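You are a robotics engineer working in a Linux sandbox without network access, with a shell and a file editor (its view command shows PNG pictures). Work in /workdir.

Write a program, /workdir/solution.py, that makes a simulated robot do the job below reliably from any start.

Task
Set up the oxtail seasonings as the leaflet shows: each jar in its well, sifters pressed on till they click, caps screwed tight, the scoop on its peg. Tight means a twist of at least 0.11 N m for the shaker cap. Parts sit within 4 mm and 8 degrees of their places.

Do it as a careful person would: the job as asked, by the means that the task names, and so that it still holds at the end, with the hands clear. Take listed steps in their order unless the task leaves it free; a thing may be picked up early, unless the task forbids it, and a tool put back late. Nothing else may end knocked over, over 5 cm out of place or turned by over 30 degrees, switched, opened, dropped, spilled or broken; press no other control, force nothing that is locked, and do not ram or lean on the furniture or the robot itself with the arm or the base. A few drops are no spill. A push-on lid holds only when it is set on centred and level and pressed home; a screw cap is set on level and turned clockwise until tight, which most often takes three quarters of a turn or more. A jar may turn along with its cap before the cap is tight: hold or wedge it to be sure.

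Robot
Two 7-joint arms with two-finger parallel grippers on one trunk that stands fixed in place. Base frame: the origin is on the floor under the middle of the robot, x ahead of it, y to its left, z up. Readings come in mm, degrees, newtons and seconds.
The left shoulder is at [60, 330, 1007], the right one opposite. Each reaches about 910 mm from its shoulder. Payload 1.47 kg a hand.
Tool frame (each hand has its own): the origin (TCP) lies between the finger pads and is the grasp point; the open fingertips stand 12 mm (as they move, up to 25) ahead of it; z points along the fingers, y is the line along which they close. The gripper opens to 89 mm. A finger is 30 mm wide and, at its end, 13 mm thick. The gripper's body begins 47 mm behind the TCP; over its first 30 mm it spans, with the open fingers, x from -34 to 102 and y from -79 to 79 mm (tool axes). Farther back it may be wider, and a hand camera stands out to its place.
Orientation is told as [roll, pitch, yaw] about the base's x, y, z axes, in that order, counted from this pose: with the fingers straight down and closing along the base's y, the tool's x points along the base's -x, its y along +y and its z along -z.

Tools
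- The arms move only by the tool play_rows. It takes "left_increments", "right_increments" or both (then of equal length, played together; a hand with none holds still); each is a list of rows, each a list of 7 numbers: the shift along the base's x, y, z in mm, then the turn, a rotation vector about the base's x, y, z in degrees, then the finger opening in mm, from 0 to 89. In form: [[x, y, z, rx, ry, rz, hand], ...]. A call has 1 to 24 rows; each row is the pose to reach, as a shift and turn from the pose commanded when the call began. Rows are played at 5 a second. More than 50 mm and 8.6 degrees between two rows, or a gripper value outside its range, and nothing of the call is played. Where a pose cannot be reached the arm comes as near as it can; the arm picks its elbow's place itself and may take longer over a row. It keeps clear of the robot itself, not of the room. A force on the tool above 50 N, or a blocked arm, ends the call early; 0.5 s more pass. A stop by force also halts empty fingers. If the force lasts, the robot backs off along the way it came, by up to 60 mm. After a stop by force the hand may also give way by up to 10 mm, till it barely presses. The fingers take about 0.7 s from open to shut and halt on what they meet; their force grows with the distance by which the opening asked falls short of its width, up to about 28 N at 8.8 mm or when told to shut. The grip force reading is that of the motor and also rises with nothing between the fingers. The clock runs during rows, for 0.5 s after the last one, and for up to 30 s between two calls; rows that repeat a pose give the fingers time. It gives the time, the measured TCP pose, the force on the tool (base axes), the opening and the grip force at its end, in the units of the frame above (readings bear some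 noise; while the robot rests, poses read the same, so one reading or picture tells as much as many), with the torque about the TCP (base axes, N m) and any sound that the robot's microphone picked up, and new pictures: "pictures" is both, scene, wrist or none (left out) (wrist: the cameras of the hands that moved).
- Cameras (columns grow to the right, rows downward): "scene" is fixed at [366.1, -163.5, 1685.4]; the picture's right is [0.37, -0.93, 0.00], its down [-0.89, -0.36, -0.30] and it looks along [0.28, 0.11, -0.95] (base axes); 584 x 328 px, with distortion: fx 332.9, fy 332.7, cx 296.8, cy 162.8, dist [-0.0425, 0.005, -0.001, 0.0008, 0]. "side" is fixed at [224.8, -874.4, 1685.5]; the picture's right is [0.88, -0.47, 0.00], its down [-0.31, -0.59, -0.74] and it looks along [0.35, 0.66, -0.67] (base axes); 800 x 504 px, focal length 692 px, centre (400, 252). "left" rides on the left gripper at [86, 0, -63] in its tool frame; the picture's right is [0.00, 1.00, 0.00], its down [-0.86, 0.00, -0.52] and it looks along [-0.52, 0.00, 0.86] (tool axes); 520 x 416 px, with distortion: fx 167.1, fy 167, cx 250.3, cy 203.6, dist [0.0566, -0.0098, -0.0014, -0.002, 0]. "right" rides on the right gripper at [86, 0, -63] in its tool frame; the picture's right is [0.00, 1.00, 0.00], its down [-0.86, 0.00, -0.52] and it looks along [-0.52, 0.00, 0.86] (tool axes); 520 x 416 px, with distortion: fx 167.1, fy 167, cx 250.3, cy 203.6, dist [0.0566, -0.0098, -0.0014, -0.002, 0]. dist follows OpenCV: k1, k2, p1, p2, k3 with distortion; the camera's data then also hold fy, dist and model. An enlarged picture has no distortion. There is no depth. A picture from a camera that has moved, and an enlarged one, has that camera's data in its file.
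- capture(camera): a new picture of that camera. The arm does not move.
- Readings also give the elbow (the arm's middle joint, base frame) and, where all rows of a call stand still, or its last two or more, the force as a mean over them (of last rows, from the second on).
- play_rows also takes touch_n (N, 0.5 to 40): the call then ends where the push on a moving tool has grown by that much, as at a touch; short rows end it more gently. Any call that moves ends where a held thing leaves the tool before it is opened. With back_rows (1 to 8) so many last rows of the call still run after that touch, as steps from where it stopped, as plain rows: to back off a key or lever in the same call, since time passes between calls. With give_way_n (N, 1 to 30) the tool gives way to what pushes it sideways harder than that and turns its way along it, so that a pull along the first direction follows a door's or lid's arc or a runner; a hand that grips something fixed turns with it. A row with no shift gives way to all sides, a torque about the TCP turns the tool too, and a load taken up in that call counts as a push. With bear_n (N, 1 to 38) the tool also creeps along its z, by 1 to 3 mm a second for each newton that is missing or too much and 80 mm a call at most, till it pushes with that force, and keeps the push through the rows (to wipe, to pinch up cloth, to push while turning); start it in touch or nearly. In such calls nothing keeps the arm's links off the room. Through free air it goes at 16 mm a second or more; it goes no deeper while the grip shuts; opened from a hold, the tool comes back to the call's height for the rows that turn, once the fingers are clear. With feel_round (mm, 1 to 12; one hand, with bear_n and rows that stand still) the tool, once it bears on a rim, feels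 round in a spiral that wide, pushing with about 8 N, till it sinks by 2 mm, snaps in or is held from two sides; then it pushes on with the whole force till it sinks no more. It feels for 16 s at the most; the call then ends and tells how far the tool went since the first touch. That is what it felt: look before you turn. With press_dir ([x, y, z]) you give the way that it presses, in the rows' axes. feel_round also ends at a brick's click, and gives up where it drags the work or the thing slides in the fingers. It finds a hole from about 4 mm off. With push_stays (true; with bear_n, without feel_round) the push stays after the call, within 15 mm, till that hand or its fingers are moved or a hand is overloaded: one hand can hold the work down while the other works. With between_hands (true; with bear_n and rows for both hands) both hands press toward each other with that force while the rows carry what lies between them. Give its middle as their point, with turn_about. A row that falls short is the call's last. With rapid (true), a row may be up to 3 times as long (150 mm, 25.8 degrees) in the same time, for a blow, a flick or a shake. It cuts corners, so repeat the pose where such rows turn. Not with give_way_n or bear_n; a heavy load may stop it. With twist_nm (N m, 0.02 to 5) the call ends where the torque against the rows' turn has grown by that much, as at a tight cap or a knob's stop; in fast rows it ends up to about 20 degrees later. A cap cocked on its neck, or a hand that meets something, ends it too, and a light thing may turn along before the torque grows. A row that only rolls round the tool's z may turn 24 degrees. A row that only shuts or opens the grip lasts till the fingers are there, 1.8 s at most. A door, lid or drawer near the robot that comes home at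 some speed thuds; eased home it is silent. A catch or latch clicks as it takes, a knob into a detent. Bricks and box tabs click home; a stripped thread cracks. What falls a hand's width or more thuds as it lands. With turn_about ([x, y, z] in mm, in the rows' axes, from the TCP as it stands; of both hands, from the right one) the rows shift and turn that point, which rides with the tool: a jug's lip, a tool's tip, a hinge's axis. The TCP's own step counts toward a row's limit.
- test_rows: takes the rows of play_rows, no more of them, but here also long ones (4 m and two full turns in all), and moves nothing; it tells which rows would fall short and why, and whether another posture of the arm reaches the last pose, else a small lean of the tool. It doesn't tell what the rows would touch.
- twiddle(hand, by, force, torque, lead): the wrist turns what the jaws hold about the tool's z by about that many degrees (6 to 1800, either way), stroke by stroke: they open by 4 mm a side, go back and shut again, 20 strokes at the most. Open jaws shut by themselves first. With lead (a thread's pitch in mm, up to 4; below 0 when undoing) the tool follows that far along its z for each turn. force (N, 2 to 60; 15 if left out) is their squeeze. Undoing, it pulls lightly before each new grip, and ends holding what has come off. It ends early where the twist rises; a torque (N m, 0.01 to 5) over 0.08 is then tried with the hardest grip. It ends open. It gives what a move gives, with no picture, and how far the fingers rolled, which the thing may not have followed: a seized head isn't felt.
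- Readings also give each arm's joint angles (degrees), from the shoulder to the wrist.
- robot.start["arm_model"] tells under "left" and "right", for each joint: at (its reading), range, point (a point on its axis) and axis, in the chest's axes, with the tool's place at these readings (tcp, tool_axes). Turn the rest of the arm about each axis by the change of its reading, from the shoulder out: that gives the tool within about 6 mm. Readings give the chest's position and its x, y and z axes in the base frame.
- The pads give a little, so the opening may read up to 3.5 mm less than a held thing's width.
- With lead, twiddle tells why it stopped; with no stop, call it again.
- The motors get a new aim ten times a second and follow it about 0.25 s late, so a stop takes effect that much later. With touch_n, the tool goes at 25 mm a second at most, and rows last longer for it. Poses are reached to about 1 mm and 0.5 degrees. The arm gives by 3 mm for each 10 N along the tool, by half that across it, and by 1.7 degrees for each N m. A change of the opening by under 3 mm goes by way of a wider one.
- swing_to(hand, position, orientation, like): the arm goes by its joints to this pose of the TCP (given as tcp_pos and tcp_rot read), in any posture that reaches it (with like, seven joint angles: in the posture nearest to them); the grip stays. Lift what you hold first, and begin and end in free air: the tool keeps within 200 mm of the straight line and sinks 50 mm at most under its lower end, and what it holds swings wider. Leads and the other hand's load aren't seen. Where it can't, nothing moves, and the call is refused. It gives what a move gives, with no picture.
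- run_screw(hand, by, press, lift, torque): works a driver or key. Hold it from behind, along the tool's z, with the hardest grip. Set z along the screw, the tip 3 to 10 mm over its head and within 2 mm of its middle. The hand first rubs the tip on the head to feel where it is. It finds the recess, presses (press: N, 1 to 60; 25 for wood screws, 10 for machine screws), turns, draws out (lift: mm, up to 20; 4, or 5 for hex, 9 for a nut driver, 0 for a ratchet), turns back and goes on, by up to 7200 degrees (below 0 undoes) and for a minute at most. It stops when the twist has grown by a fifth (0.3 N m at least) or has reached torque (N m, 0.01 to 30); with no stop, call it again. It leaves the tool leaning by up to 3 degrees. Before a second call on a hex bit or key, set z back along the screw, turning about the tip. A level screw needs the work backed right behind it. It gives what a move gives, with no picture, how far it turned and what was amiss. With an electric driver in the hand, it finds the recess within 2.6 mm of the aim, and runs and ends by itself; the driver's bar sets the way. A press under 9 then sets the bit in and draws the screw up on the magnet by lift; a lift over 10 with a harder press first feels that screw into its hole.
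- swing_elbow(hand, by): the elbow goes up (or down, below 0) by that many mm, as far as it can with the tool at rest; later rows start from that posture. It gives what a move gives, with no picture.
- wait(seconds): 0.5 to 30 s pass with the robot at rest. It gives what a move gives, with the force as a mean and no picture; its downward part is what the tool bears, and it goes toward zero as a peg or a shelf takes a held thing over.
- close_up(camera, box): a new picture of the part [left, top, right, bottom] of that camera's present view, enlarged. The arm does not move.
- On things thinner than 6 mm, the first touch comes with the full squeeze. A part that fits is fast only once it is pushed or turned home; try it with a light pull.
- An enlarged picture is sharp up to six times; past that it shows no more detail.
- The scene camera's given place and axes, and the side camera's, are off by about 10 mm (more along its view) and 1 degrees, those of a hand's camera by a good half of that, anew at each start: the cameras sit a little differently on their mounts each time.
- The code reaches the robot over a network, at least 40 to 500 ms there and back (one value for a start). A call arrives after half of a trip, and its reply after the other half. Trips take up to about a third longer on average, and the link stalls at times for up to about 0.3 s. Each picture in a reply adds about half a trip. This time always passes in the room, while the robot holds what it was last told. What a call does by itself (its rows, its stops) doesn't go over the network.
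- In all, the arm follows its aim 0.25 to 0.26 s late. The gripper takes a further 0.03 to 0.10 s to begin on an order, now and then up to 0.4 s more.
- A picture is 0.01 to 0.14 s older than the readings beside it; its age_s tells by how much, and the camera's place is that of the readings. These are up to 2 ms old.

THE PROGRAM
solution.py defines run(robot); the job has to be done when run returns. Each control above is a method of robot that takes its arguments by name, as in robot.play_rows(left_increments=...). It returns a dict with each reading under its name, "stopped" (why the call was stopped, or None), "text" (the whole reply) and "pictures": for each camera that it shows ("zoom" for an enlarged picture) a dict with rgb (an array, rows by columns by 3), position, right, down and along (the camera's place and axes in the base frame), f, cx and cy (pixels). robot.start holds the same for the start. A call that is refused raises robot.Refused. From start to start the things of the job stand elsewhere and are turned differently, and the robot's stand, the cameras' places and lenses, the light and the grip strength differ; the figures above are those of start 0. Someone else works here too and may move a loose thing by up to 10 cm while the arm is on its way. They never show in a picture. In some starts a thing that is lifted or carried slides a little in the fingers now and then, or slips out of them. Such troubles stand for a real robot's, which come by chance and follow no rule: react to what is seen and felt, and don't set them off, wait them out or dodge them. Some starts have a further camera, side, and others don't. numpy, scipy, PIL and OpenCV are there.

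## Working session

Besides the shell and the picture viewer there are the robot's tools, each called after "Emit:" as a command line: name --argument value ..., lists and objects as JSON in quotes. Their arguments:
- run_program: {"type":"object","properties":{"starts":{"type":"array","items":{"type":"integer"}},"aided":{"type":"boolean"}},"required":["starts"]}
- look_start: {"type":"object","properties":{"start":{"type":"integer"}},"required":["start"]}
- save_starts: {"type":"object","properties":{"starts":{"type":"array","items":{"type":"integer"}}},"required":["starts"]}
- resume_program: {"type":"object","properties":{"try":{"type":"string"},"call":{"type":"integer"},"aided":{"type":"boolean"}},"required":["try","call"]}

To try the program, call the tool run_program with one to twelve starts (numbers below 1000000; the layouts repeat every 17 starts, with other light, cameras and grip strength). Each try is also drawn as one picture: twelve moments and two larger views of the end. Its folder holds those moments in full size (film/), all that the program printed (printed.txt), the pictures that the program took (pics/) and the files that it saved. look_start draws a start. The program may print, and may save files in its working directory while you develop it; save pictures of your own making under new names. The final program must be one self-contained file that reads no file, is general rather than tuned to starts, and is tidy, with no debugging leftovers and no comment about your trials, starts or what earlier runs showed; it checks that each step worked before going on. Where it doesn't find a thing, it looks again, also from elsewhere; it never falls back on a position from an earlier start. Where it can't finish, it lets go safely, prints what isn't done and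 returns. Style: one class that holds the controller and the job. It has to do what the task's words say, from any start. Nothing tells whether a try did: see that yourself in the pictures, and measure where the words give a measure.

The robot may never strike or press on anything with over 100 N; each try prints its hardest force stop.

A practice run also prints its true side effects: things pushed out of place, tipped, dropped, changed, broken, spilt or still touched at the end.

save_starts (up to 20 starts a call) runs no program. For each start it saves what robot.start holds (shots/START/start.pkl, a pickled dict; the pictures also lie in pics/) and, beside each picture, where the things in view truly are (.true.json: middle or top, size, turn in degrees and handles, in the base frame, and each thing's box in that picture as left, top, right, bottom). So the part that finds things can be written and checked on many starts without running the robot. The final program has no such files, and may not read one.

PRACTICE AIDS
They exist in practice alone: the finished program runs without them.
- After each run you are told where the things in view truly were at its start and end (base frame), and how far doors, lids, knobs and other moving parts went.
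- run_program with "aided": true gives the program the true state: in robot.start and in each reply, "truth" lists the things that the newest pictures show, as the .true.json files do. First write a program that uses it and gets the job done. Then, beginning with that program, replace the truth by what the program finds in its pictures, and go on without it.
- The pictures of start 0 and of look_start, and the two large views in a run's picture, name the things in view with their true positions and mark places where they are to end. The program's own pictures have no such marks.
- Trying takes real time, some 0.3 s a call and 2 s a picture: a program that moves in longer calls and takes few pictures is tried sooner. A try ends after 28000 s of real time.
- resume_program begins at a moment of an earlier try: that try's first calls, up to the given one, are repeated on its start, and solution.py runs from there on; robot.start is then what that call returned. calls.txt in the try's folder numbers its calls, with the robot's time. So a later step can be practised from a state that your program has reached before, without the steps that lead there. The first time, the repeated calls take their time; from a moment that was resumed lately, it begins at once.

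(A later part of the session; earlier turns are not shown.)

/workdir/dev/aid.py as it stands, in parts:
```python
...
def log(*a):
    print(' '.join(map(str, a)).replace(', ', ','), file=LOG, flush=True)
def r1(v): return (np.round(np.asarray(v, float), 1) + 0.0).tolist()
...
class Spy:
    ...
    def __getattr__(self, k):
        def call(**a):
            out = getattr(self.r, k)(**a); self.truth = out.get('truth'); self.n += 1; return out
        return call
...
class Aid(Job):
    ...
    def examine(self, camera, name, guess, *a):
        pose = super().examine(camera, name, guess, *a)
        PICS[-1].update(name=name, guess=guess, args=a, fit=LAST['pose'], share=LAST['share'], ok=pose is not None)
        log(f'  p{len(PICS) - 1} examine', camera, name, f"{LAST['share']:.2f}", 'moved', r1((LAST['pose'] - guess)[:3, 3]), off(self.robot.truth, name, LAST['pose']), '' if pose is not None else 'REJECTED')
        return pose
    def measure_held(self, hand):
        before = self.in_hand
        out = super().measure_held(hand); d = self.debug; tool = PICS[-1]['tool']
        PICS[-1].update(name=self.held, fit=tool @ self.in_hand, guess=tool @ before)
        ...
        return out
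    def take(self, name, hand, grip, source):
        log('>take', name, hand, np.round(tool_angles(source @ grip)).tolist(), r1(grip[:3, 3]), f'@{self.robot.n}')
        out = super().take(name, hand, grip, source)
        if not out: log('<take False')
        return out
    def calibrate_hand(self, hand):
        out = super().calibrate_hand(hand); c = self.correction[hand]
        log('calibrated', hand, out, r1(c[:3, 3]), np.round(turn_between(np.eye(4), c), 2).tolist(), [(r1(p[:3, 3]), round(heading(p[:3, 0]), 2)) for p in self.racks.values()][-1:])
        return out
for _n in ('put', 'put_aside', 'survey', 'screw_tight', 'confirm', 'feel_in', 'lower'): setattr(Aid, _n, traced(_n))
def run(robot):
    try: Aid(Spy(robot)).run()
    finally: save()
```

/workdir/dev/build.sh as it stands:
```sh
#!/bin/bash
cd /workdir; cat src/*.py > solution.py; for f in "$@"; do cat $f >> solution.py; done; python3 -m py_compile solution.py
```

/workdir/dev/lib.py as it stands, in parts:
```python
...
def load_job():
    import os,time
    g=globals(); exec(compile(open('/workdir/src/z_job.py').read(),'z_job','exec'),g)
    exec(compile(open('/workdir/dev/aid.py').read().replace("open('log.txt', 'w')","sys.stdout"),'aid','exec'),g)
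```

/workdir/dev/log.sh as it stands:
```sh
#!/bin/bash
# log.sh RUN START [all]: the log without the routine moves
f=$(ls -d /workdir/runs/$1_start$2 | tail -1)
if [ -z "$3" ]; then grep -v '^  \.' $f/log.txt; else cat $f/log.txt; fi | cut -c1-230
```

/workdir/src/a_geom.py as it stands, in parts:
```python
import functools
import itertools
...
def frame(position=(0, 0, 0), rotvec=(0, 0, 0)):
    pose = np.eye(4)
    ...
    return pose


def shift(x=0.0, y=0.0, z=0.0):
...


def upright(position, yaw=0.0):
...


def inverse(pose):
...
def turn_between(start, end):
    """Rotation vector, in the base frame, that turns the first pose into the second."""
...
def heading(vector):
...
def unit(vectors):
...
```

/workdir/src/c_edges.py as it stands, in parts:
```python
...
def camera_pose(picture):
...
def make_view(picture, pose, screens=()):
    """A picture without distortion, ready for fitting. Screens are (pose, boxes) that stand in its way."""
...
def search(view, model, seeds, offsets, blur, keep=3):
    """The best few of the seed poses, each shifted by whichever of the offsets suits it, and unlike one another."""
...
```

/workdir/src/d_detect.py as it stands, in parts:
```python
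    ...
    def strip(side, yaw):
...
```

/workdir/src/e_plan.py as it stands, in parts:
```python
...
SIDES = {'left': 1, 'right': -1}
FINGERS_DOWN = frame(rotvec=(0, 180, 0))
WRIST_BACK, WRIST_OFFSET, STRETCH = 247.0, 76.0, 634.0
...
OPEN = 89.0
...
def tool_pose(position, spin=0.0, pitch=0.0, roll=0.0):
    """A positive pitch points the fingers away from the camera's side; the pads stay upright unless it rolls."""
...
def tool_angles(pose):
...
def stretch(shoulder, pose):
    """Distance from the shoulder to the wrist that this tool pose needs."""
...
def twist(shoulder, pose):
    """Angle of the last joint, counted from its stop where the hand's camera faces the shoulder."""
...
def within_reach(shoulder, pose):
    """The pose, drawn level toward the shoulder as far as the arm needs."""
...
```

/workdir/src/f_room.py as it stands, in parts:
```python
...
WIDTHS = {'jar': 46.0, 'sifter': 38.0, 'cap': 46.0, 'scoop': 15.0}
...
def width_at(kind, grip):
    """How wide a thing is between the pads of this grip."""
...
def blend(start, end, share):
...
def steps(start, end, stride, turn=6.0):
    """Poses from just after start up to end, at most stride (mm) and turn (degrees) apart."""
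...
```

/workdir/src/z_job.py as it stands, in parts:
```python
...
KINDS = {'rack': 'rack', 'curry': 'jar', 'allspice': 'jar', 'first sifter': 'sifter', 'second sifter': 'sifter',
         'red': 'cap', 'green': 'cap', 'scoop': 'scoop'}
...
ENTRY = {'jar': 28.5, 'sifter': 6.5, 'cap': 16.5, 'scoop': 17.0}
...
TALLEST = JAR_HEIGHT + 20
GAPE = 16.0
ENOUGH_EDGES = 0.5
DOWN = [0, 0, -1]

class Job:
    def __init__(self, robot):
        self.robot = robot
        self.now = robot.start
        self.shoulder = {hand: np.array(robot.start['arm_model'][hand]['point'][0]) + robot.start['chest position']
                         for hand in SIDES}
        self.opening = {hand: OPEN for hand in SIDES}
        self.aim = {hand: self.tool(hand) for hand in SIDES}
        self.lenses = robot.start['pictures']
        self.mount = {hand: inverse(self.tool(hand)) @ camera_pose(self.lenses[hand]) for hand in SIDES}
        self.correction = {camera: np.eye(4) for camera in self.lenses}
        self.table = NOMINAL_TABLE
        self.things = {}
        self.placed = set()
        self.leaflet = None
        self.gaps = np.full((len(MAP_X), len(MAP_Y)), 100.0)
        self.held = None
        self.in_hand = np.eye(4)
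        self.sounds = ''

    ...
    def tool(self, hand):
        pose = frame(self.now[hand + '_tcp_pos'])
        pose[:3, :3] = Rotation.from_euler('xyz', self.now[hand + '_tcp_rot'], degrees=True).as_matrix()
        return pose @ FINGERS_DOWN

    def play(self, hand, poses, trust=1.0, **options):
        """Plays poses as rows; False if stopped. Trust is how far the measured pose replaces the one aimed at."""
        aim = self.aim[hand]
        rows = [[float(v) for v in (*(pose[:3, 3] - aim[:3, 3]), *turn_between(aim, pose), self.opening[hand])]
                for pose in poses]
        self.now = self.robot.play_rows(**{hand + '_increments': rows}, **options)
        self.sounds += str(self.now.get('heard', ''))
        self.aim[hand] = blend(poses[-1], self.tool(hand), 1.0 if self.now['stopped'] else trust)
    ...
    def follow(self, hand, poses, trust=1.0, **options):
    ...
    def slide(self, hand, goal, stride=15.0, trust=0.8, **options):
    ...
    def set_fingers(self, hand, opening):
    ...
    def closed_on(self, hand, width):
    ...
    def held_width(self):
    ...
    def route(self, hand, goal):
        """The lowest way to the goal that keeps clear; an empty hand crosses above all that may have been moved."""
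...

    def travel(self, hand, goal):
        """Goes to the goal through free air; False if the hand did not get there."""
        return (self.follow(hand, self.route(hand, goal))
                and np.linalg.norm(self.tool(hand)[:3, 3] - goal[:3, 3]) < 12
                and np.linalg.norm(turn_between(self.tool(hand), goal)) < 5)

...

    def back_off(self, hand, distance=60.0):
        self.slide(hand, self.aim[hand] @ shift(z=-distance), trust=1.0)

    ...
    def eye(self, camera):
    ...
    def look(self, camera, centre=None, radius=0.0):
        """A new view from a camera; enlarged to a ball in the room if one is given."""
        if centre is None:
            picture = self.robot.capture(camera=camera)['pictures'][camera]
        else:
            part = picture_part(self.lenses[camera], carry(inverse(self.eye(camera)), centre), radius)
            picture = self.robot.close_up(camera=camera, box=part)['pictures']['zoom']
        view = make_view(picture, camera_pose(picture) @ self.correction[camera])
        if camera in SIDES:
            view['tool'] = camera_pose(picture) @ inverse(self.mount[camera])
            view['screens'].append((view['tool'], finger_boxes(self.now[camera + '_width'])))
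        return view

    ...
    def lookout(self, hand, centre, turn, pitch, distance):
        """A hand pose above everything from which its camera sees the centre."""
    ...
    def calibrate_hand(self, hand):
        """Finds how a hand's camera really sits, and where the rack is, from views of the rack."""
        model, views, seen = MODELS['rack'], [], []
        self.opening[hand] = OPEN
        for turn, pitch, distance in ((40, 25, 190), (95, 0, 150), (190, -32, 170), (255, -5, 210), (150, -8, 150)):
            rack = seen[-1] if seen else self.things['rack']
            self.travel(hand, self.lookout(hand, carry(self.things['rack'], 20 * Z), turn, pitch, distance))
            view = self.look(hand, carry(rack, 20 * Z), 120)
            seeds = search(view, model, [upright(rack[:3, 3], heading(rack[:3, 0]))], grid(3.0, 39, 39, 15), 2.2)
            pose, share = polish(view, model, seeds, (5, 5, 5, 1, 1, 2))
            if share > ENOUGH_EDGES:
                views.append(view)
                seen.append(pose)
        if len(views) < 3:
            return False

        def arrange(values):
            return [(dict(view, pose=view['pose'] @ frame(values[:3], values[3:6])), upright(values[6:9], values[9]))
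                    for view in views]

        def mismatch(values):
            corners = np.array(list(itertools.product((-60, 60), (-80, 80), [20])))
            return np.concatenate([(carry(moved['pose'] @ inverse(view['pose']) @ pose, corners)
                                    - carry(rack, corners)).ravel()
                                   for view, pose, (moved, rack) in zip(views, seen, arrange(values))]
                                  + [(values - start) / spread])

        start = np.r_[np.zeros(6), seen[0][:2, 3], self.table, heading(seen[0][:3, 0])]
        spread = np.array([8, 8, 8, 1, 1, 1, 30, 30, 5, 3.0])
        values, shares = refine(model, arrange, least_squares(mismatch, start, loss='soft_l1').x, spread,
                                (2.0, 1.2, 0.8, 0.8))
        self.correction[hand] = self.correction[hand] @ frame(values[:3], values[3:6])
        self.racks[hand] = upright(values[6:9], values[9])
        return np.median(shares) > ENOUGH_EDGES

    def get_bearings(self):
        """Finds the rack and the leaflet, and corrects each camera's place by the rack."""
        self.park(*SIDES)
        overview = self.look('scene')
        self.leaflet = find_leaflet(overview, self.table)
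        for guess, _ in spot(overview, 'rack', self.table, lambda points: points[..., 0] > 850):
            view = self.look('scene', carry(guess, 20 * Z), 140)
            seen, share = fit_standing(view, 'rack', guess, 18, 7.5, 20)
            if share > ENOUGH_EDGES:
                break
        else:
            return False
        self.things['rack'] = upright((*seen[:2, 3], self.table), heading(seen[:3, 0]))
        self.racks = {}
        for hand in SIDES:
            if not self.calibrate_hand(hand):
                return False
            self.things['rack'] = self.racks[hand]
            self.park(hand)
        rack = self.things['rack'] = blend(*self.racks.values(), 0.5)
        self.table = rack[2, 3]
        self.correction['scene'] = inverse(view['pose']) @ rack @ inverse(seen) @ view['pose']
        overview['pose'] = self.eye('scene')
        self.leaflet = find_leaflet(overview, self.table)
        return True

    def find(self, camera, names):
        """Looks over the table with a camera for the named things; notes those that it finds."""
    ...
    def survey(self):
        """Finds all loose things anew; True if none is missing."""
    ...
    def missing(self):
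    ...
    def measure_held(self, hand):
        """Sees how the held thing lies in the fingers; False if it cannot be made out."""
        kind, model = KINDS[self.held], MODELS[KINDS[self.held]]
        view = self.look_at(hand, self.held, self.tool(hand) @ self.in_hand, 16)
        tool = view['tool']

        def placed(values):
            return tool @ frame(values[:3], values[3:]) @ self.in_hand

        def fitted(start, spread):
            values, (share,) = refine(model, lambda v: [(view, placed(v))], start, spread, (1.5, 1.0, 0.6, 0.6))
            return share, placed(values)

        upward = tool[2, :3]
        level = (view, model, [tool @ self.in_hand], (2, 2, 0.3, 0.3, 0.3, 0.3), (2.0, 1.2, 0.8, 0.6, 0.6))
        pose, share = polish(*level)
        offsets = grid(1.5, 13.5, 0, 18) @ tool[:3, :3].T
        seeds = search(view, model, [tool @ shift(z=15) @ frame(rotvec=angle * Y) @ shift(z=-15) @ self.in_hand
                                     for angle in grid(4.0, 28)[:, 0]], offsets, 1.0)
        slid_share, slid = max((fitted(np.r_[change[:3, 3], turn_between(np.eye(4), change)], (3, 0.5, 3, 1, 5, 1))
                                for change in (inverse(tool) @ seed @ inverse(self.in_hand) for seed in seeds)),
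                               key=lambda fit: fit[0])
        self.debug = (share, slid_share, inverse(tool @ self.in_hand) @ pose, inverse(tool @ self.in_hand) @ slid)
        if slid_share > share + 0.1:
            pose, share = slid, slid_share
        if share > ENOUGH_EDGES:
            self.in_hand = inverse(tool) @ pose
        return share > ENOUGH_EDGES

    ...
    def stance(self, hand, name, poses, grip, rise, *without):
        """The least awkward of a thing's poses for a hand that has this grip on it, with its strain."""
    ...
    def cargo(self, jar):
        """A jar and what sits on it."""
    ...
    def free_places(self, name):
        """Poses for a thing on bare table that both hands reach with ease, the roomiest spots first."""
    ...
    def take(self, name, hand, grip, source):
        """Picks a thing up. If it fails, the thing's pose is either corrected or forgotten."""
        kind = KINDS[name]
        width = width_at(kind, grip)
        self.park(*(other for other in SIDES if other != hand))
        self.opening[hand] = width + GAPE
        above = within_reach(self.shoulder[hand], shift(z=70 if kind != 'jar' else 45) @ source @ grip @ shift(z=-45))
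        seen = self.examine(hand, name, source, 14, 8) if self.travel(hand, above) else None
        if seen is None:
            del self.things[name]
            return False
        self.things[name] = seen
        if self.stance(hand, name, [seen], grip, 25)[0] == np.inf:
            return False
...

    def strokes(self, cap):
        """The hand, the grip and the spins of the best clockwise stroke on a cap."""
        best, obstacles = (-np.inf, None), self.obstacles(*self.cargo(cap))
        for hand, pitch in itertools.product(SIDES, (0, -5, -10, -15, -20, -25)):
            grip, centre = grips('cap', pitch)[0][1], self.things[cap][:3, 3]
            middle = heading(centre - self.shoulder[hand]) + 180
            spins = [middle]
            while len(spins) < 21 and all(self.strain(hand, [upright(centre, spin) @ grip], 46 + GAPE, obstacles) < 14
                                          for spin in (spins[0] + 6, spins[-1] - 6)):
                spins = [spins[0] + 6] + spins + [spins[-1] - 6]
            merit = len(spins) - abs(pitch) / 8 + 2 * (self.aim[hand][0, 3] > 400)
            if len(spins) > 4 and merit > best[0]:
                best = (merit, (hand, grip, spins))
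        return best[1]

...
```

Emit:
resume_program --try "018_start2" --call 147 --aided true

```text
start 2: the program ran to its end; ended at 367 s after 7 calls; force stops 0; side effects: none; picture: runs/023_start2/film.png
truly, at the start (base frame, mm): square curry jar middle [638.0, 242.0, 790.0], turned -121.0 degrees; square allspice jar middle [728.0, 268.0, 790.0], turned -13.0 degrees; measuring scoop middle [570.0, 51.0, 749.0], turned -86.0 degrees; sifter middle [859.0, -173.0, 744.0], turned -180.0 degrees; shaker cap middle [697.0, -313.0, 751.0], turned 64.0 degrees; sifter middle [605.0, -255.0, 744.0], turned -84.0 degrees; shaker cap middle [571.0, -115.0, 751.0], turned 92.0 degrees; pepper sauce pot middle [595.0, 690.0, 756.0], turned -90.0 degrees; large curried oxtail piece middle [586.0, -424.0, 761.0], turned 131.0 degrees
truly, at the end (base frame, mm): square curry jar middle [722.0, 104.0, 798.0], turned -90.0 degrees; square allspice jar middle [722.0, 15.0, 798.0], turned 90.0 degrees; measuring scoop middle [570.0, 51.0, 749.0], turned -86.0 degrees; sifter middle [781.0, -57.0, 744.0], turned -108.0 degrees; shaker cap middle [694.0, -304.0, 751.0], turned 63.0 degrees; sifter middle [555.0, -210.0, 744.0], turned -80.0 degrees; shaker cap middle [571.0, -115.0, 751.0], turned 92.0 degrees; leaflet middle [976.0, 93.0, 873.0], turned -90.0 degrees; large curried oxtail piece middle [654.0, -425.0, 761.0], turned -70.0 degrees; large curried oxtail piece middle [586.0, -424.0, 761.0], turned 131.0 degrees
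```

```bash
cd /workdir; sed -E 's/ (F|T)\[[^]]*\]//g; s/ w[0-9.]+//; s/ n[0-9]+ //' runs/023*/log.txt | cut -c1-650; dev/log.sh 018 2 all | sed -n '/>take first sifter/,/>lower right .721/p' | grep "^  [.!]" | sed -E 's/ (F|T)\[[^]]*\]//g; s/ w[0-9.]+//; s/ e\[[^]]*\]//' | awk '/n(1[0-9]|2[0-9]|[5-9]) /' | cut -c1-70
```

```text
[158.5,-59.4,-136.7,70.7,-61.2,67.7,121.7] [324.4,-392.6,1123.8]
TEST 7 right hand would fall short: row 5,6,7 (row 5: the arm would meet the other arm; short by 52.0 mm and 10.0 degrees; no clear posture reaches the last pose from here; it does with the tool turned by [27.0,0.0,13.0] degrees about the base axes) ['stopped','text','right hand would fall short','truth','pictures']
  . 358s #1 r at[612.3,-333.6,999.4] a[176,-5,-2] e[-0.5,-0.5,-0.6,0.2] j[115,-39,-95] 
  . 361s #2 r at[560.4,-329.6,999.7] a[-150,0,0] e[0.4,0.4,-0.3,0.2] j[108,-42,-85] 
TEST 6 right hand would fall short: row 4,5,6 (row 4: the arm would meet the other arm; short by 85.0 mm and 7.0 degrees; no clear posture reaches the last pose from here; it does with the tool turned by [27.0,0.0,13.0] degrees about the base axes) ['stopped','text','right hand would fall short','truth','pictures']
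SWING 364.0 [-15.1,4.8,15.7,106.0,-1.4,69.3,-29.0] [137.6,-336.5,1293.0] time: 364.0
left_tcp_pos: [539.8,48.5,1075.3]
left_tcp_rot: [-1.3,7.3,131.7]
left_force: [0.4,0
TEST 6 right hand would fall short: row 4,5,6 (row 4: the arm would meet the other arm; short by 86.0 mm and 7.0 degrees; no clear posture reaches the last pose from here) ['stopped','text','right hand would fall short','truth','pictures']
  ! 367s #3 r at[652.7,-70.2,999.0] a[-168,-15,0] e[-62.0,-173.4,88.0,15.5] j[4,25,25]   the arm can=row 9 (row 9: the arm would meet the other arm; short by 21.0 mm and 2.0 degrees)
  . 290s #119 l n20  at[411.5,406.3,1059.6] a[89,-2,0] 
  . 292s #120 l n7  at[319.8,500.2,1059.2] a[60,0,0] 
  . 296s #121 r n20  at[804.4,-189.8,1060.2] a[-174,-33,0] 
  . 299s #122 r n8  at[828.7,-173.9,875.0] a[-180,-35,0] 
  . 301s #124 r n7  at[827.5,-173.8,810.4] a[180,-35,0] 
  . 309s #129 r n5  at[854.1,-172.8,794.2] a[-180,-35,0] 
  . 313s #130 r n16  at[715.8,18.6,906.4] a[-180,-35,0] 
  ! 319s #135 r n7 {'touch_n': 3} at[717.0,18.1,877.6] a[-180,-35,0] t
  . 325s #138 r n6  at[681.6,17.5,917.2] a[-179,-36,0] 
  . 331s #140 r n19  at[696.7,-288.3,882.1] a[90,-25,0] 
  . 334s #142 r n7  at[696.9,-286.3,814.9] a[90,-25,0] 
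  . 342s #147 r n5  at[697.1,-305.4,796.2] a[90,-25,0] 
```

```bash
cd /workdir
python3 - <<'E'
s=open('src/z_job.py').read()
def rep(a,b,cnt=1):
    global s
    assert s.count(a)>=1,a
    s=s.replace(a,b) if cnt==0 else s.replace(a,b,cnt)
def between(a,b,new):
    global s
    i=s.index(a); j=s.index(b,i); s=s[:i]+new+s[j:]
rep("""        self.opening = {hand: OPEN for hand in SIDES}
""","""        self.opening = {hand: OPEN for hand in SIDES}
        self.bias = {camera: np.eye(4) for camera in robot.start['pictures']}
""")
rep("""        self.placed = set()
""","""        self.placed = set()
        self.tight = set()
""")
rep("""        return pose @ FINGERS_DOWN

    def play(self, hand, poses, trust=1.0, **options):
        \"\"\"Plays poses as rows; False if stopped. Trust is how far the measured pose replaces the one aimed at.\"\"\"
        aim = self.aim[hand]
        rows = [[float(v) for v in (*(pose[:3, 3] - aim[:3, 3]), *turn_between(aim, pose), self.opening[hand])]
                for pose in poses]
        self.now = self.robot.play_rows(**{hand + '_increments': rows}, **options)
""","""        return self.bias[hand] @ pose @ FINGERS_DOWN

    def rows(self, hand, poses):
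        aim = self.aim[hand]
        return {hand + '_increments': [
            [float(v) for v in (*(pose[:3, 3] - aim[:3, 3]), *turn_between(aim, pose), self.opening[hand])]
            for pose in poses]}

    def play(self, hand, poses, trust=1.0, **options):
        \"\"\"Plays poses as rows; False if stopped. Trust is how far the measured pose replaces the one aimed at.\"\"\"
        self.now = self.robot.play_rows(**self.rows(hand, poses), **options)
""")
between("    def travel(self, hand, goal):","    def back_off(", '''    def arrived(self, hand, goal):
        return (np.linalg.norm(self.tool(hand)[:3, 3] - goal[:3, 3]) < 12
                and np.linalg.norm(turn_between(self.tool(hand), goal)) < 5)

    def open_route(self, hand, goal):
        """The way to the goal, or None if the arm cannot follow it from its present posture."""
        path = self.route(hand, goal)
        stride = max(3, len(path) // 24 + 1)
        test = self.robot.test_rows(**self.rows(hand, path[::-stride][::-1]))
        return None if hand + ' hand would fall short' in test else path

    def travel(self, hand, goal):
        """Goes to the goal through free air; False if the hand did not get there."""
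        path = self.open_route(hand, goal)
        if path is None:
            self.park(hand)
            path = self.open_route(hand, goal)
        return path is not None and self.follow(hand, path) and self.arrived(hand, goal)

    def swivel(self, hand):
        return abs(self.now[hand + '_joint angles'][2])

    def park(self, *hands):
        """Takes hands out of the way and brings their elbows back up."""
        for hand in hands:
            position, spin = (320, 500 * SIDES[hand], 1060), 60 * SIDES[hand]
            goal = tool_pose(position, spin)
            if not self.arrived(hand, goal):
                path = self.open_route(hand, goal) or self.route(hand, tool_pose(
                    (min(self.aim[hand][0, 3], 600), self.aim[hand][1, 3], 1060), *tool_angles(self.aim[hand])))
                self.follow(hand, path)
            if self.swivel(hand) > 40 or not self.arrived(hand, goal):
                with contextlib.suppress(self.robot.Refused):
                    self.now = self.robot.swing_to(hand=hand, position=position, orientation=(0, 0, spin),
                                                   like=(-33, -33, 0, 125, 0, 87, twist(self.shoulder[hand], goal) - 180))
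                    self.aim[hand] = self.tool(hand)

    def call_up(self, hand):
        """Readies one hand for work and keeps the other out of its way."""
        self.park(*(other for other in SIDES if other != hand or self.swivel(hand) > 60))

''')
rep("""        view = make_view(picture, camera_pose(picture) @ self.correction[camera])
        if camera in SIDES:
            view['tool'] = camera_pose(picture) @ inverse(self.mount[camera])
""","""        told = self.bias[camera] @ camera_pose(picture)
        view = make_view(picture, told @ self.correction[camera])
        if camera in SIDES:
            view['tool'] = told @ inverse(self.mount[camera])
""")
rep('''        """Finds how a hand's camera really sits, and where the rack is, from views of the rack."""''','''        """Finds how a hand's camera really sits from views of the rack; gives the rack's pose, or None."""''')
rep("""        if len(views) < 3:
            return False
""","""        if len(views) < 3:
            return None
""")
rep("""        self.racks[hand] = upright(values[6:9], values[9])
        return np.median(shares) > ENOUGH_EDGES
""","""        return upright(values[6:9], values[9]) if np.median(shares) > ENOUGH_EDGES else None
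""")
between("        self.racks = {}\n","        self.table = rack[2, 3]","""        racks = {}
        for hand in SIDES:
            racks[hand] = self.calibrate_hand(hand)
            self.park(hand)
            if racks[hand] is None:
                return False
            self.things['rack'] = racks[hand]
        rack = self.things['rack'] = blend(*racks.values(), 0.5)
        for hand in SIDES:
            self.bias[hand] = frame(rack[:3, 3] - racks[hand][:3, 3])
            self.aim[hand] = self.tool(hand)
""")
rep("        upward = tool[2, :3]\n","")
between("    def take(self, name, hand, grip, source):","    def strokes(self, cap):",'''    def take(self, name, hand, grip, source):
        """Picks a thing up. If that fails, the thing's pose is either corrected or forgotten."""
        kind = KINDS[name]
        width = width_at(kind, grip)
        self.call_up(hand)
        self.opening[hand] = width + GAPE
        above = within_reach(self.shoulder[hand], shift(z=70 if kind != 'jar' else 45) @ source @ grip @ shift(z=-45))
        seen = self.examine(hand, name, source, 14, 8) if self.travel(hand, above) else None
        if seen is not None and self.stance(hand, name, [seen], grip, 25)[0] == np.inf:
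            self.things[name] = seen
            return False
        if seen is not None:
            near = self.slide(hand, seen @ grip @ shift(z=-62 if kind == 'jar' else -48), touch_n=4)
            seen = self.examine(hand, name, seen, 5, 3) if near else None
        del self.things[name]
        if seen is None:
            return False
        grasp = seen @ grip
        if (self.slide(hand, grasp @ shift(z=-20), touch_n=4) and self.slide(hand, shift(z=4) @ grasp, touch_n=4)
                and self.slide(hand, grasp, trust=0.4, touch_n=4)):
            self.set_fingers(hand, 0)
        if not self.closed_on(hand, width):
            self.set_fingers(hand, width + GAPE)
            self.back_off(hand)
            return False
        self.held, self.in_hand = name, inverse(self.tool(hand)) @ seen
        self.in_hand[1, 3] = inverse(grip)[1, 3]
        self.in_hand[:3, :3] = inverse(grip)[:3, :3]
        self.slide(hand, shift(z=25) @ self.aim[hand], 9.0)
        return self.still_holds(hand)

    def still_holds(self, hand):
        if self.held and self.now[hand + '_width'] < 5:
            self.held = None
            self.slide(hand, shift(z=40) @ self.aim[hand], trust=1.0)
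        return self.held is not None

    def holding_at(self, pose):
        """The tool pose that brings the held thing to this pose."""
        return pose @ inverse(self.in_hand)

    def height_over(self, hand, place):
        return (self.tool(hand) @ self.in_hand)[2, 3] - place[2, 3]

    def hover(self, hand, place, height):
        """Holds the thing steady at a height over a place, having seen how it lies in the fingers."""
        goal = within_reach(self.shoulder[hand], self.holding_at(shift(z=height + 22) @ place))
        there = self.travel(hand, goal)
        if not (self.still_holds(hand) and there):
            return False
        self.measure_held(hand)
        if stretch(self.shoulder[hand], self.holding_at(shift(z=height) @ place)) > STRETCH + 6:
            return False
        for rise in (12, 5, 0):
            goal = self.holding_at(shift(z=height + rise) @ place)
            if not (self.slide(hand, goal, touch_n=3) and self.still_holds(hand)):
                return False
        return self.arrived(hand, goal)

    def sink(self, hand, place, push):
        """Lowers the held thing toward a place until it touches; gives how far short it stays."""
        self.slide(hand, self.holding_at(shift(z=-7) @ place), 4.0, touch_n=push)
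        return self.height_over(hand, place)

    def feel_in(self, hand, force):
        """Feels round for the way in and pushes home, then takes the push off again."""
        self.play(hand, [self.aim[hand]] * 3, bear_n=force, feel_round=5, press_dir=DOWN)
        if self.now[hand + '_force'][2] > 2:
            self.play(hand, [shift(z=min(self.now[hand + '_force'][2] / 1.6, 15)) @ self.aim[hand]] * 3)

    def let_go(self, hand):
        self.set_fingers(hand, self.held_width() + GAPE - 4)
        self.held = None
        self.back_off(hand)

    def confirm(self, hand, name, place):
        """Notes where a thing now is; True if a picture shows it within 3 mm and 5 degrees of its place."""
        place = upright(place[:3, 3], heading(place[:3, 0]))
        pose = self.examine(hand, name, place, 6, 6)
        if pose is None and self.travel(hand, self.lookout(hand, place[:3, 3], 130, -5, 170)):
            pose = self.examine(hand, name, place, 6, 6)
        if pose is None:
            return False
        self.things[name] = pose
        return np.linalg.norm(pose[:3, 3] - place[:3, 3]) < 3 and np.linalg.norm(turn_between(pose, place)) < 5

    def set_down(self, hand, places):
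        """Leaves the held thing at the best of some places on the table."""
        name = self.held
        while self.still_holds(hand) and places:
            strain, place = self.stance(hand, name, places, inverse(self.in_hand), 25)
            if strain == np.inf:
                return
            if self.hover(hand, place, 6) and self.sink(hand, place, 3) < 4 and self.still_holds(hand):
                self.let_go(hand)
                self.confirm(hand, name, place)
            places = [other for other in places if np.linalg.norm(other[:3, 3] - place[:3, 3]) > 30]

    def put_aside(self, name):
        """Moves a thing to a free spot from which it can be taken better."""
        places = self.free_places(name)
        _, plan = self.plan(name, places, makeshift=True)
        if plan is None or plan[3] is None:
            return False
        hand, grip, source, _ = plan
        if self.take(name, hand, grip, source):
            self.set_down(hand, places)
        return True

    # ------------------------------------------------------------ the steps
    # Each seat_ method begins with the thing held just over its place and tells whether it went home.

    def seat_jar(self, hand, place):
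        if self.sink(hand, place, 6) > 4 and self.still_holds(hand):
            self.feel_in(hand, 8)
        return self.height_over(hand, place) < 8

    def seat_sifter(self, hand, place):
        self.sounds = ''
        self.sink(hand, place, 3)
        if 'snap' not in self.sounds and self.still_holds(hand):
            self.feel_in(hand, 20)
        return 'snap' in self.sounds

    def seat_cap(self, hand, place):
        """Hooks the tilted cap's low edge over the sifter, which draws the jar's neck in line, then levels it."""
        low_side = unit((self.shoulder[hand] - place[:3, 3]) * (1, 1, 0))

        def at(aside, tilt, height):
            foot = place[:3, 3] + aside * low_side + (ENTRY['cap'] + height) * Z
            return self.holding_at(frame(foot, tilt * np.cross(Z, low_side)) @ frame(-place[:3, 3]) @ place)

        way = [at(6, HOOK_TILT, 1.5), at(-3.5, HOOK_TILT, 1.5), at(-3.5, 0, -5), at(0, 0, -8)]
        hooked = (self.slide(hand, at(6, HOOK_TILT, 14)) and self.slide(hand, at(6, HOOK_TILT, 7), touch_n=3)
                  and self.follow(hand, [pose for a, b in zip([self.aim[hand]] + way, way)
                                         for pose in steps(a, b, 2.0, 2.0)], 0.0, touch_n=4))
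        return hooked and self.height_over(hand, place) < ENTRY['cap'] - 4 and self.sink(hand, place, 4) < 8

    def seat_scoop(self, hand, place):
        return self.sink(hand, place, 3) < 4

    def seat(self, hand, place):
        """Brings the held thing home, lifting it and looking anew where it meets an edge."""
        kind = KINDS[self.held]
        method = dict(jar=self.seat_jar, sifter=self.seat_sifter, cap=self.seat_cap, scoop=self.seat_scoop)[kind]
        for nudge in (0, 0, 1.2, -1.2):
            aimed = shift(y=nudge) @ place
            home = self.hover(hand, aimed, ENTRY[kind] + (14 if kind == 'cap' else 4)) and method(hand, aimed)
            if not self.still_holds(hand):
                return False
            if home:
                self.let_go(hand)
                return True
            self.slide(hand, shift(z=ENTRY[kind] + 12 - min(self.height_over(hand, place), ENTRY[kind]))
                       @ self.aim[hand], 6.0)
        self.set_down(hand, self.free_places(self.held))
        return False

    def put(self, name, jar=None):
        """Takes a thing to its place, trying again from wherever it ends up."""
        for _ in range(6):
            if self.held:
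                return False
            if self.missing():
                self.survey()
            if name not in self.things:
                continue
            _, plan = self.plan(name, self.places(name, jar), *self.cargo(jar))
            if plan is None:
                if not self.put_aside(name):
                    return False
                continue
            hand, grip, source, place = plan
            if self.take(name, hand, grip, source) and self.seat(hand, place) and self.confirm(hand, name, place):
                self.placed.add(name)
                return True
        return False

''')
rep("""        self.park(*(other for other in SIDES if other != hand))
        self.opening[hand] = WIDTHS['cap']""","""        self.call_up(hand)
        self.opening[hand] = WIDTHS['cap']""")
rep("GAPE = 16.0\n","GAPE = 16.0\nHOOK_TILT = 15.0\n")
open('src/z_job.py','w').write(s)
s=open('src/a_geom.py').read(); s=s.replace("import functools","import contextlib\nimport functools"); open('src/a_geom.py','w').write(s)
s=open('dev/aid.py').read()
rep("""log('calibrated', hand, out, r1(c[:3, 3]), np.round(turn_between(np.eye(4), c), 2).tolist(), [(r1(p[:3, 3]), round(heading(p[:3, 0]), 2)) for p in self.racks.values()][-1:])""",
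"""log('calibrated', hand, r1(c[:3, 3]), np.round(turn_between(np.eye(4), c), 2).tolist(), None if out is None else (r1(out[:3, 3]), round(heading(out[:3, 0]), 2)))""")
rep("'confirm', 'feel_in', 'lower')","'confirm', 'feel_in', 'seat', 'set_down', 'hover', 'seat_cap', 'seat_jar', 'seat_sifter', 'seat_scoop')")
rep("""            out = getattr(self.r, k)(**a); self.truth""","""            try: out = getattr(self.r, k)(**a)
            except self.Refused as e: log('  ! REFUSED', k, e); raise
            if k == 'swing_to': log('  ! swing', a['hand'], out[a['hand'] + '_joint angles'], out['stopped'])
            if k == 'test_rows' and 'every row is in reach' not in out: log('  ! test', out['text'][:200].split('\\n')[0])
            self.truth""")
open('dev/aid.py','w').write(s)
E
cat > dev/sum.py <<'E'
"""sum.py RUN [starts]: one line per try, and its unusual events"""
import glob,re,sys
for d in sorted(glob.glob(f'/workdir/runs/{sys.argv[1]}_start*'),key=lambda d:int(d.split('start')[-1])):
    n=d.split('start')[-1]
    if sys.argv[2:] and n not in sys.argv[2:]: continue
    L=open(d+'/log.txt').read().split('\n'); print('==',n,open(d+'/printed.txt').read().strip()[-150:])
    cur='';out=[]
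    for l in L:
        m=re.match(r'>(put|screw_tight|put_aside) (.*) @(\d+)',l)
        if m: cur=f'{m[2]}@{m[3]}'
        ev=None
        if l.startswith('<') and 'True' not in l: ev=l
        elif l.startswith(('>survey','>put_aside','>set_down','>feel_in')) and cur: ev=' '.join(l.split()[:1])
        elif l.startswith('>put_aside'): ev=l
        elif 'REJECTED' in l: ev=' '.join(l.split()[i] for i in (0,2,3))+' '+re.search(r' (\d\.\d\d) ',l)[1]+' REJ'
        elif 'left the tool' in l: ev='LEFT '+l.split()[2]
        elif 'REFUSED' in l or '! test' in l or 'the arm can' in l: ev=l.strip()[:20]+'..'+l[l.find('(row'):][:70]
        elif '! swing' in l: ev='swing'
        elif ' held ' in l and 'free' in l:
            m=re.search(r'held (\w+) (\S+) .* free (\S+) (\S+) (\d+)',l)
            if m[1]=='False' or float(m[3])>float(m[2])+0.1: ev=f'{l.split()[0]} held {m[2]}/{m[3]} {m[4]} {m[5]}'
        elif 'heard=' in l and 'heard=snap' not in l: ev='HEARD '+l[l.find('heard='):][:30]
        if ev: out.append((cur,ev))
    last=None;s=''
    for c,e in out:
        s+=(f'\n  [{c}] ' if c!=last else '; ')+e; last=c
    print('\n'.join(x[:420] for x in s[1:].split('\n')))
E
dev/build.sh dev/aid.py
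```

```text
(no output)
```

Emit:
run_program --starts '[1,2,4,5,6,7]' --aided true

```text
start 1: the program ran to its end; ended at 582 s after 254 calls; force stops 0; side effects: none; picture: runs/024_start1/film.png
truly, at the start (base frame, mm): square curry jar middle [575.0, 53.0, 790.0], turned 82.0 degrees; square allspice jar middle [606.0, 275.0, 790.0], turned 136.0 degrees; measuring scoop middle [802.0, -16.0, 749.0], turned -65.0 degrees; sifter middle [565.0, 166.0, 744.0], turned -21.0 degrees; shaker cap middle [612.0, -79.0, 751.0], turned -174.0 degrees; sifter middle [553.0, -155.0, 744.0], turned -39.0 degrees; shaker cap middle [699.0, 227.0, 751.0], turned -120.0 degrees; large curried oxtail piece middle [586.0, -424.0, 761.0], turned 131.0 degrees; large curried oxtail piece middle [654.0, -425.0, 761.0], turned -70.0 degrees
truly, at the end (base frame, mm): square curry jar middle [721.0, 104.0, 798.0], turned 179.0 degrees; square allspice jar middle [721.0, 16.0, 798.0], turned 179.0 degrees; measuring scoop middle [802.0, -16.0, 749.0], turned -65.0 degrees; sifter middle [721.0, 16.0, 847.0], turned 70.0 degrees; shaker cap middle [721.0, 104.0, 843.0], turned 139.0 degrees; sifter middle [721.0, 104.0, 847.0], turned 96.0 degrees; shaker cap middle [721.0, 16.0, 843.0], turned 74.0 degrees; small curried oxtail piece middle [583.0, -498.0, 761.0], turned -70.0 degrees; large curried oxtail piece middle [586.0, -424.0, 761.0], turned 131.0 degrees; large curried oxtail piece middle [587.0, -575.0, 761.0], turned 64.0 degrees; butcher tray middle [620.0, -500.0, 747.0], turned -90.0 degrees; large curried oxtail piece middle [654.0, -500.0, 761.0], turned -3.0 degrees
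Not done: the scoop on its peg

start 2: the program ran to its end; ended at 236 s after 141 calls; force stops 0; side effects: none; picture: runs/024_start2/film.png
truly, at the start (base frame, mm): square curry jar middle [638.0, 242.0, 790.0], turned -121.0 degrees; square allspice jar middle [728.0, 268.0, 790.0], turned -13.0 degrees; measuring scoop middle [570.0, 51.0, 749.0], turned -86.0 degrees; sifter middle [859.0, -173.0, 744.0], turned -180.0 degrees; shaker cap middle [697.0, -313.0, 751.0], turned 64.0 degrees; sifter middle [605.0, -255.0, 744.0], turned -84.0 degrees; shaker cap middle [571.0, -115.0, 751.0], turned 92.0 degrees; pepper sauce pot middle [595.0, 690.0, 756.0], turned -90.0 degrees; large curried oxtail piece middle [586.0, -424.0, 761.0], turned 131.0 degrees
truly, at the end (base frame, mm): square curry jar middle [722.0, 105.0, 798.0], turned -90.0 degrees; square allspice jar middle [722.0, 17.0, 798.0], turned 90.0 degrees; measuring scoop middle [570.0, 51.0, 749.0], turned -86.0 degrees; sifter middle [859.0, -173.0, 744.0], turned -180.0 degrees; shaker cap middle [697.0, -313.0, 751.0], turned 64.0 degrees; sifter middle [605.0, -255.0, 744.0], turned -84.0 degrees; shaker cap middle [571.0, -115.0, 751.0], turned 92.0 degrees; small curried oxtail piece middle [583.0, -498.0, 761.0], turned -70.0 degrees; large curried oxtail piece middle [587.0, -575.0, 761.0], turned 64.0 degrees; large curried oxtail piece middle [586.0, -424.0, 761.0], turned 131.0 degrees; butcher tray middle [620.0, -500.0, 747.0], turned -90.0 degrees; large curried oxtail piece middle [654.0, -500.0, 761.0], turned -3.0 degrees
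Not done: the sifter on the curry jar, and all later steps

start 4: the program ran to its end; ended at 392 s after 181 calls; force stops 0; side effects: sh curry sifter is still touched; picture: runs/024_start4/film.png
truly, at the start (base frame, mm): square curry jar middle [575.0, 50.0, 790.0], turned -106.0 degrees; square allspice jar middle [613.0, 331.0, 790.0], turned -137.0 degrees; measuring scoop middle [716.0, 354.0, 749.0], turned 79.0 degrees; sifter middle [622.0, -30.0, 744.0], turned 30.0 degrees; shaker cap middle [718.0, -124.0, 751.0], turned 89.0 degrees; sifter middle [717.0, -39.0, 744.0], turned 171.0 degrees; shaker cap middle [653.0, -139.0, 751.0], turned 179.0 degrees; large curried oxtail piece middle [586.0, -374.0, 761.0], turned 131.0 degrees; large curried oxtail piece middle [654.0, -375.0, 761.0], turned -70.0 degrees; small curried oxtail piece middle [583.0, -448.0, 761.0], turned -70.0 degrees
truly, at the end (base frame, mm): square curry jar middle [721.0, 154.0, 798.0], turned -89.0 degrees; square allspice jar middle [722.0, 67.0, 798.0], turned -90.0 degrees; measuring scoop middle [716.0, 354.0, 749.0], turned 79.0 degrees; sifter middle [319.0, 499.0, 1048.0], turned 45.0 degrees; shaker cap middle [718.0, -124.0, 751.0], turned 89.0 degrees; sifter middle [717.0, -39.0, 744.0], turned 171.0 degrees; shaker cap middle [653.0, -139.0, 751.0], turned 179.0 degrees; large curried oxtail piece middle [587.0, -525.0, 761.0], turned 64.0 degrees; small curried oxtail piece middle [583.0, -448.0, 761.0], turned -70.0 degrees; large curried oxtail piece middle [586.0, -374.0, 761.0], turned 131.0 degrees; butcher tray middle [620.0, -450.0, 747.0], turned -90.0 degrees
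Not done: the sifter on the curry jar, and all later steps

start 5: the program ran to its end; ended at 321 s after 168 calls; force stops 0; side effects: sh curry sifter is still touched; picture: runs/024_start5/film.png
truly, at the start (base frame, mm): square curry jar middle [578.0, 267.0, 790.0], turned 60.0 degrees; square allspice jar middle [826.0, 186.0, 790.0], turned 25.0 degrees; measuring scoop middle [710.0, -76.0, 749.0], turned 93.0 degrees; sifter middle [752.0, 237.0, 744.0], turned 104.0 degrees; shaker cap middle [560.0, 141.0, 751.0], turned -161.0 degrees; sifter middle [831.0, -59.0, 744.0], turned -4.0 degrees; shaker cap middle [607.0, -147.0, 751.0], turned 150.0 degrees; large curried oxtail piece middle [586.0, -374.0, 761.0], turned 131.0 degrees; large curried oxtail piece middle [654.0, -375.0, 761.0], turned -70.0 degrees; small curried oxtail piece middle [583.0, -448.0, 761.0], turned -70.0 degrees
truly, at the end (base frame, mm): square curry jar middle [721.0, 154.0, 798.0], turned 1.0 degrees; square allspice jar middle [722.0, 67.0, 798.0], turned -89.0 degrees; measuring scoop middle [710.0, -76.0, 749.0], turned 93.0 degrees; sifter middle [319.0, 497.0, 1045.0], turned 45.0 degrees; shaker cap middle [560.0, 141.0, 751.0], turned -161.0 degrees; sifter middle [831.0, -59.0, 744.0], turned -4.0 degrees; shaker cap middle [607.0, -147.0, 751.0], turned 150.0 degrees; large curried oxtail piece middle [587.0, -525.0, 761.0], turned 64.0 degrees; small curried oxtail piece middle [583.0, -448.0, 761.0], turned -70.0 degrees; large curried oxtail piece middle [586.0, -374.0, 761.0], turned 131.0 degrees; butcher tray middle [620.0, -450.0, 747.0], turned -90.0 degrees; small curried oxtail piece middle [654.0, -526.0, 761.0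], turned -3.0 degrees; large curried oxtail piece middle [654.0, -450.0, 761.0], turned -3.0 degrees
Not done: the sifter on the curry jar, and all later steps

start 6: the program ran to its end; ended at 336 s after 183 calls; force stops 0; side effects: none; picture: runs/024_start6/film.png
truly, at the start (base frame, mm): square curry jar middle [581.0, 219.0, 790.0], turned 47.0 degrees; square allspice jar middle [695.0, 183.0, 790.0], turned 84.0 degrees; measuring scoop middle [563.0, -21.0, 749.0], turned -71.0 degrees; sifter middle [838.0, -49.0, 744.0], turned 9.0 degrees; shaker cap middle [729.0, -322.0, 751.0], turned -120.0 degrees; sifter middle [557.0, -194.0, 744.0], turned 80.0 degrees; shaker cap middle [717.0, -221.0, 751.0], turned 17.0 degrees; large curried oxtail piece middle [586.0, -474.0, 761.0], turned 131.0 degrees
truly, at the end (base frame, mm): square curry jar middle [721.0, 54.0, 798.0], turned 90.0 degrees; square allspice jar middle [721.0, -33.0, 798.0], turned -180.0 degrees; measuring scoop middle [563.0, -21.0, 749.0], turned -71.0 degrees; sifter middle [721.0, 54.0, 847.0], turned -133.0 degrees; shaker cap middle [729.0, -322.0, 751.0], turned -120.0 degrees; sifter middle [557.0, -194.0, 744.0], turned 80.0 degrees; shaker cap middle [717.0, -221.0, 751.0], turned 17.0 degrees; large curried oxtail piece middle [586.0, -474.0, 761.0], turned 131.0 degrees; small curried oxtail piece middle [583.0, -548.0, 761.0], turned -70.0 degrees; large curried oxtail piece middle [587.0, -625.0, 761.0], turned 64.0 degrees; pepper sauce pot middle [595.0, 640.0, 756.0], turned -90.0 degrees; butcher tray middle [620.0, -550.0, 747.0], turned -90.0 degrees; large curried oxtail piece middle [654.0, -475.0, 761.0], turned -70.0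 degrees
Not done: the sifter on the allspice jar, and all later steps

start 7: the program ran to its end; ended at 299 s after 165 calls; force stops 0; side effects: none; picture: runs/024_start7/film.png
truly, at the start (base frame, mm): square curry jar middle [563.0, 152.0, 790.0], turned -49.0 degrees; square allspice jar middle [738.0, 171.0, 790.0], turned -103.0 degrees; measuring scoop middle [825.0, -59.0, 749.0], turned -76.0 degrees; sifter middle [584.0, 5.0, 744.0], turned 84.0 degrees; shaker cap middle [627.0, -218.0, 751.0], turned 83.0 degrees; sifter middle [680.0, -396.0, 744.0], turned -34.0 degrees; shaker cap middle [733.0, -213.0, 751.0], turned 173.0 degrees; small curried oxtail piece middle [583.0, -598.0, 761.0], turned -70.0 degrees; large curried oxtail piece middle [587.0, -675.0, 761.0], turned 64.0 degrees; large curried oxtail piece middle [587.0, -524.0, 761.0], turned 131.0 degrees; butcher tray middle [620.0, -600.0, 747.0], turned -90.0 degrees; large curried oxtail piece middle [654.0, -600.0, 761.0], turned -3.0 degrees; small curried oxtail piece middle [654.0, -676.0, 761.0], turned -3.0 degrees; large curried oxtail piece middle [654.0, -525.0, 761.0], turned -70.0 degrees
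truly, at the end (base frame, mm): square curry jar middle [722.0, 4.0, 798.0], turned -1.0 degrees; square allspice jar middle [720.0, -84.0, 798.0], turned -90.0 degrees; measuring scoop middle [601.0, -302.0, 749.0], turned -30.0 degrees; sifter middle [584.0, 5.0, 744.0], turned 84.0 degrees; shaker cap middle [627.0, -218.0, 751.0], turned 83.0 degrees; sifter middle [680.0, -396.0, 744.0], turned -34.0 degrees; shaker cap middle [733.0, -213.0, 751.0], turned 173.0 degrees; large curried oxtail piece middle [587.0, -524.0, 761.0], turned 131.0 degrees; small curried oxtail piece middle [583.0, -598.0, 761.0], turned -70.0 degrees; pepper sauce pot middle [595.0, 590.0, 756.0], turned -90.0 degrees; large curried oxtail piece middle [587.0, -675.0, 761.0], turned 64.0 degrees; butcher tray middle [620.0, -600.0, 747.0], turned -90.0 degrees; large curried oxtail piece middle [654.0, -525.0, 761.0], turned -70.0 degrees
Not done: the sifter on the curry jar, and all later steps
```

```bash
cd /workdir; python3 dev/sum.py 024
```

```text
== 1 Not done: the scoop on its peg
  [] swing; swing
  [scoop@54] >put_aside; <put_aside False
  [curry@54] >feel_in
  [allspice@75] p26 held 0.62/0.77 [1.0,-0.9,3.0] 0; >feel_in
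  [first sifter curry@96] >feel_in
  [second sifter allspice@119] >feel_in
  [scoop@251] >put_aside; <put_aside False; <put False
== 2 Not done: the sifter on the curry jar, and all later steps
  [] ! test left hand wou..(row 12: joint 1,7 at its end (1 is at the shoulder); short by 2.0 mm ; swing; swing
  [allspice@74] >feel_in
  [first sifter curry@96] ! test right hand wo..(row 11: joint 7 at its end (1 is at the shoulder); short by 7.0 mm an; ! test right hand wo..(row 11: joint 7 at its end (1 is at the shoulder); short by 7.0 mm an; <take False; >survey; ! test right hand wo..(row 11: joint 7 at its end (1 is at the shoulder); short by 7.0 mm an; ! test right hand wo..(row 11: joint 7 at its end (1 is at the shoulder); short by 7.0 mm 
== 4 Not done: the sifter on the curry jar, and all later steps
  [] swing
  [curry@52] >feel_in
  [second sifter curry@93] p30 held 0.62/0.94 [-1.3,1.2,5.9] 1; >feel_in; <seat_sifter False; >feel_in; <seat_sifter False; p32 held 0.52/0.94 [-0.5,0.0,0.5] 7; >feel_in; <seat_sifter False; >feel_in; <seat_sifter False; >set_down; p34 held 0.64/0.94 [0.6,0.0,3.2] 2; <hover False; <hover False; <hover False; <hover False; <hover False; <hover False; <seat False; <put False
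== 5 Not done: the sifter on the curry jar, and all later steps
  [] swing
  [allspice@51] p22 held 0.56/0.72 [-2.7,0.3,-2.8] 4
  [curry@73] >feel_in
  [first sifter curry@94] p30 held 0.37/0.96 [-0.5,0.3,5.8] 0; >feel_in; <seat_sifter False; >feel_in; <seat_sifter False; >feel_in; <seat_sifter False; >feel_in; <seat_sifter False; >set_down; <hover False; <hover False; <hover False; <seat False; <put False
== 6 Not done: the sifter on the allspice jar, and all later steps
  [] swing
  [first sifter@52] >put_aside; >set_down
  [curry@74] swing
  [allspice@98] >feel_in
  [first sifter curry@120] >feel_in
  [second sifter allspice@143] ! test right hand wo..(row 11: joint 7 at its end (1 is at the shoulder); short by 5.0 mm an; ! test right hand wo..(row 11: joint 7 at its end (1 is at the shoulder); short by 5.0 mm an; <take False; >survey; ! test right hand wo..(row 11: joint 7 at its end (1 is at the shoulder); short by 5.0 mm an; ! test right hand wo..(row 11: joint 7 at its end (1 is at the shoulder); short by 5.
== 7 Not done: the sifter on the curry jar, and all later steps
  [] ! test right hand wo..(row 12: joint 1,7 at its end (1 is at the shoulder); short by 2.0 mm ; swing
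  [scoop@52] >put_aside; >set_down
  [curry@73] swing; >feel_in
  [allspice@98] >feel_in
  [first sifter curry@120] ! test right hand wo..(row 11: joint 7 at its end (1 is at the shoulder); short by 8.0 mm an; ! test right hand wo..(row 11: joint 7 at its end (1 is at the shoulder); short by 8.0 mm an; <take False; >survey; ! test right hand wo..(row 11: joint 7 at its end (1 is at the shoulder); short by 8.0 mm an; ! test right hand wo..(row 11: joint 7 at its end (1 is at the shoulder); short by 8.0 mm
```

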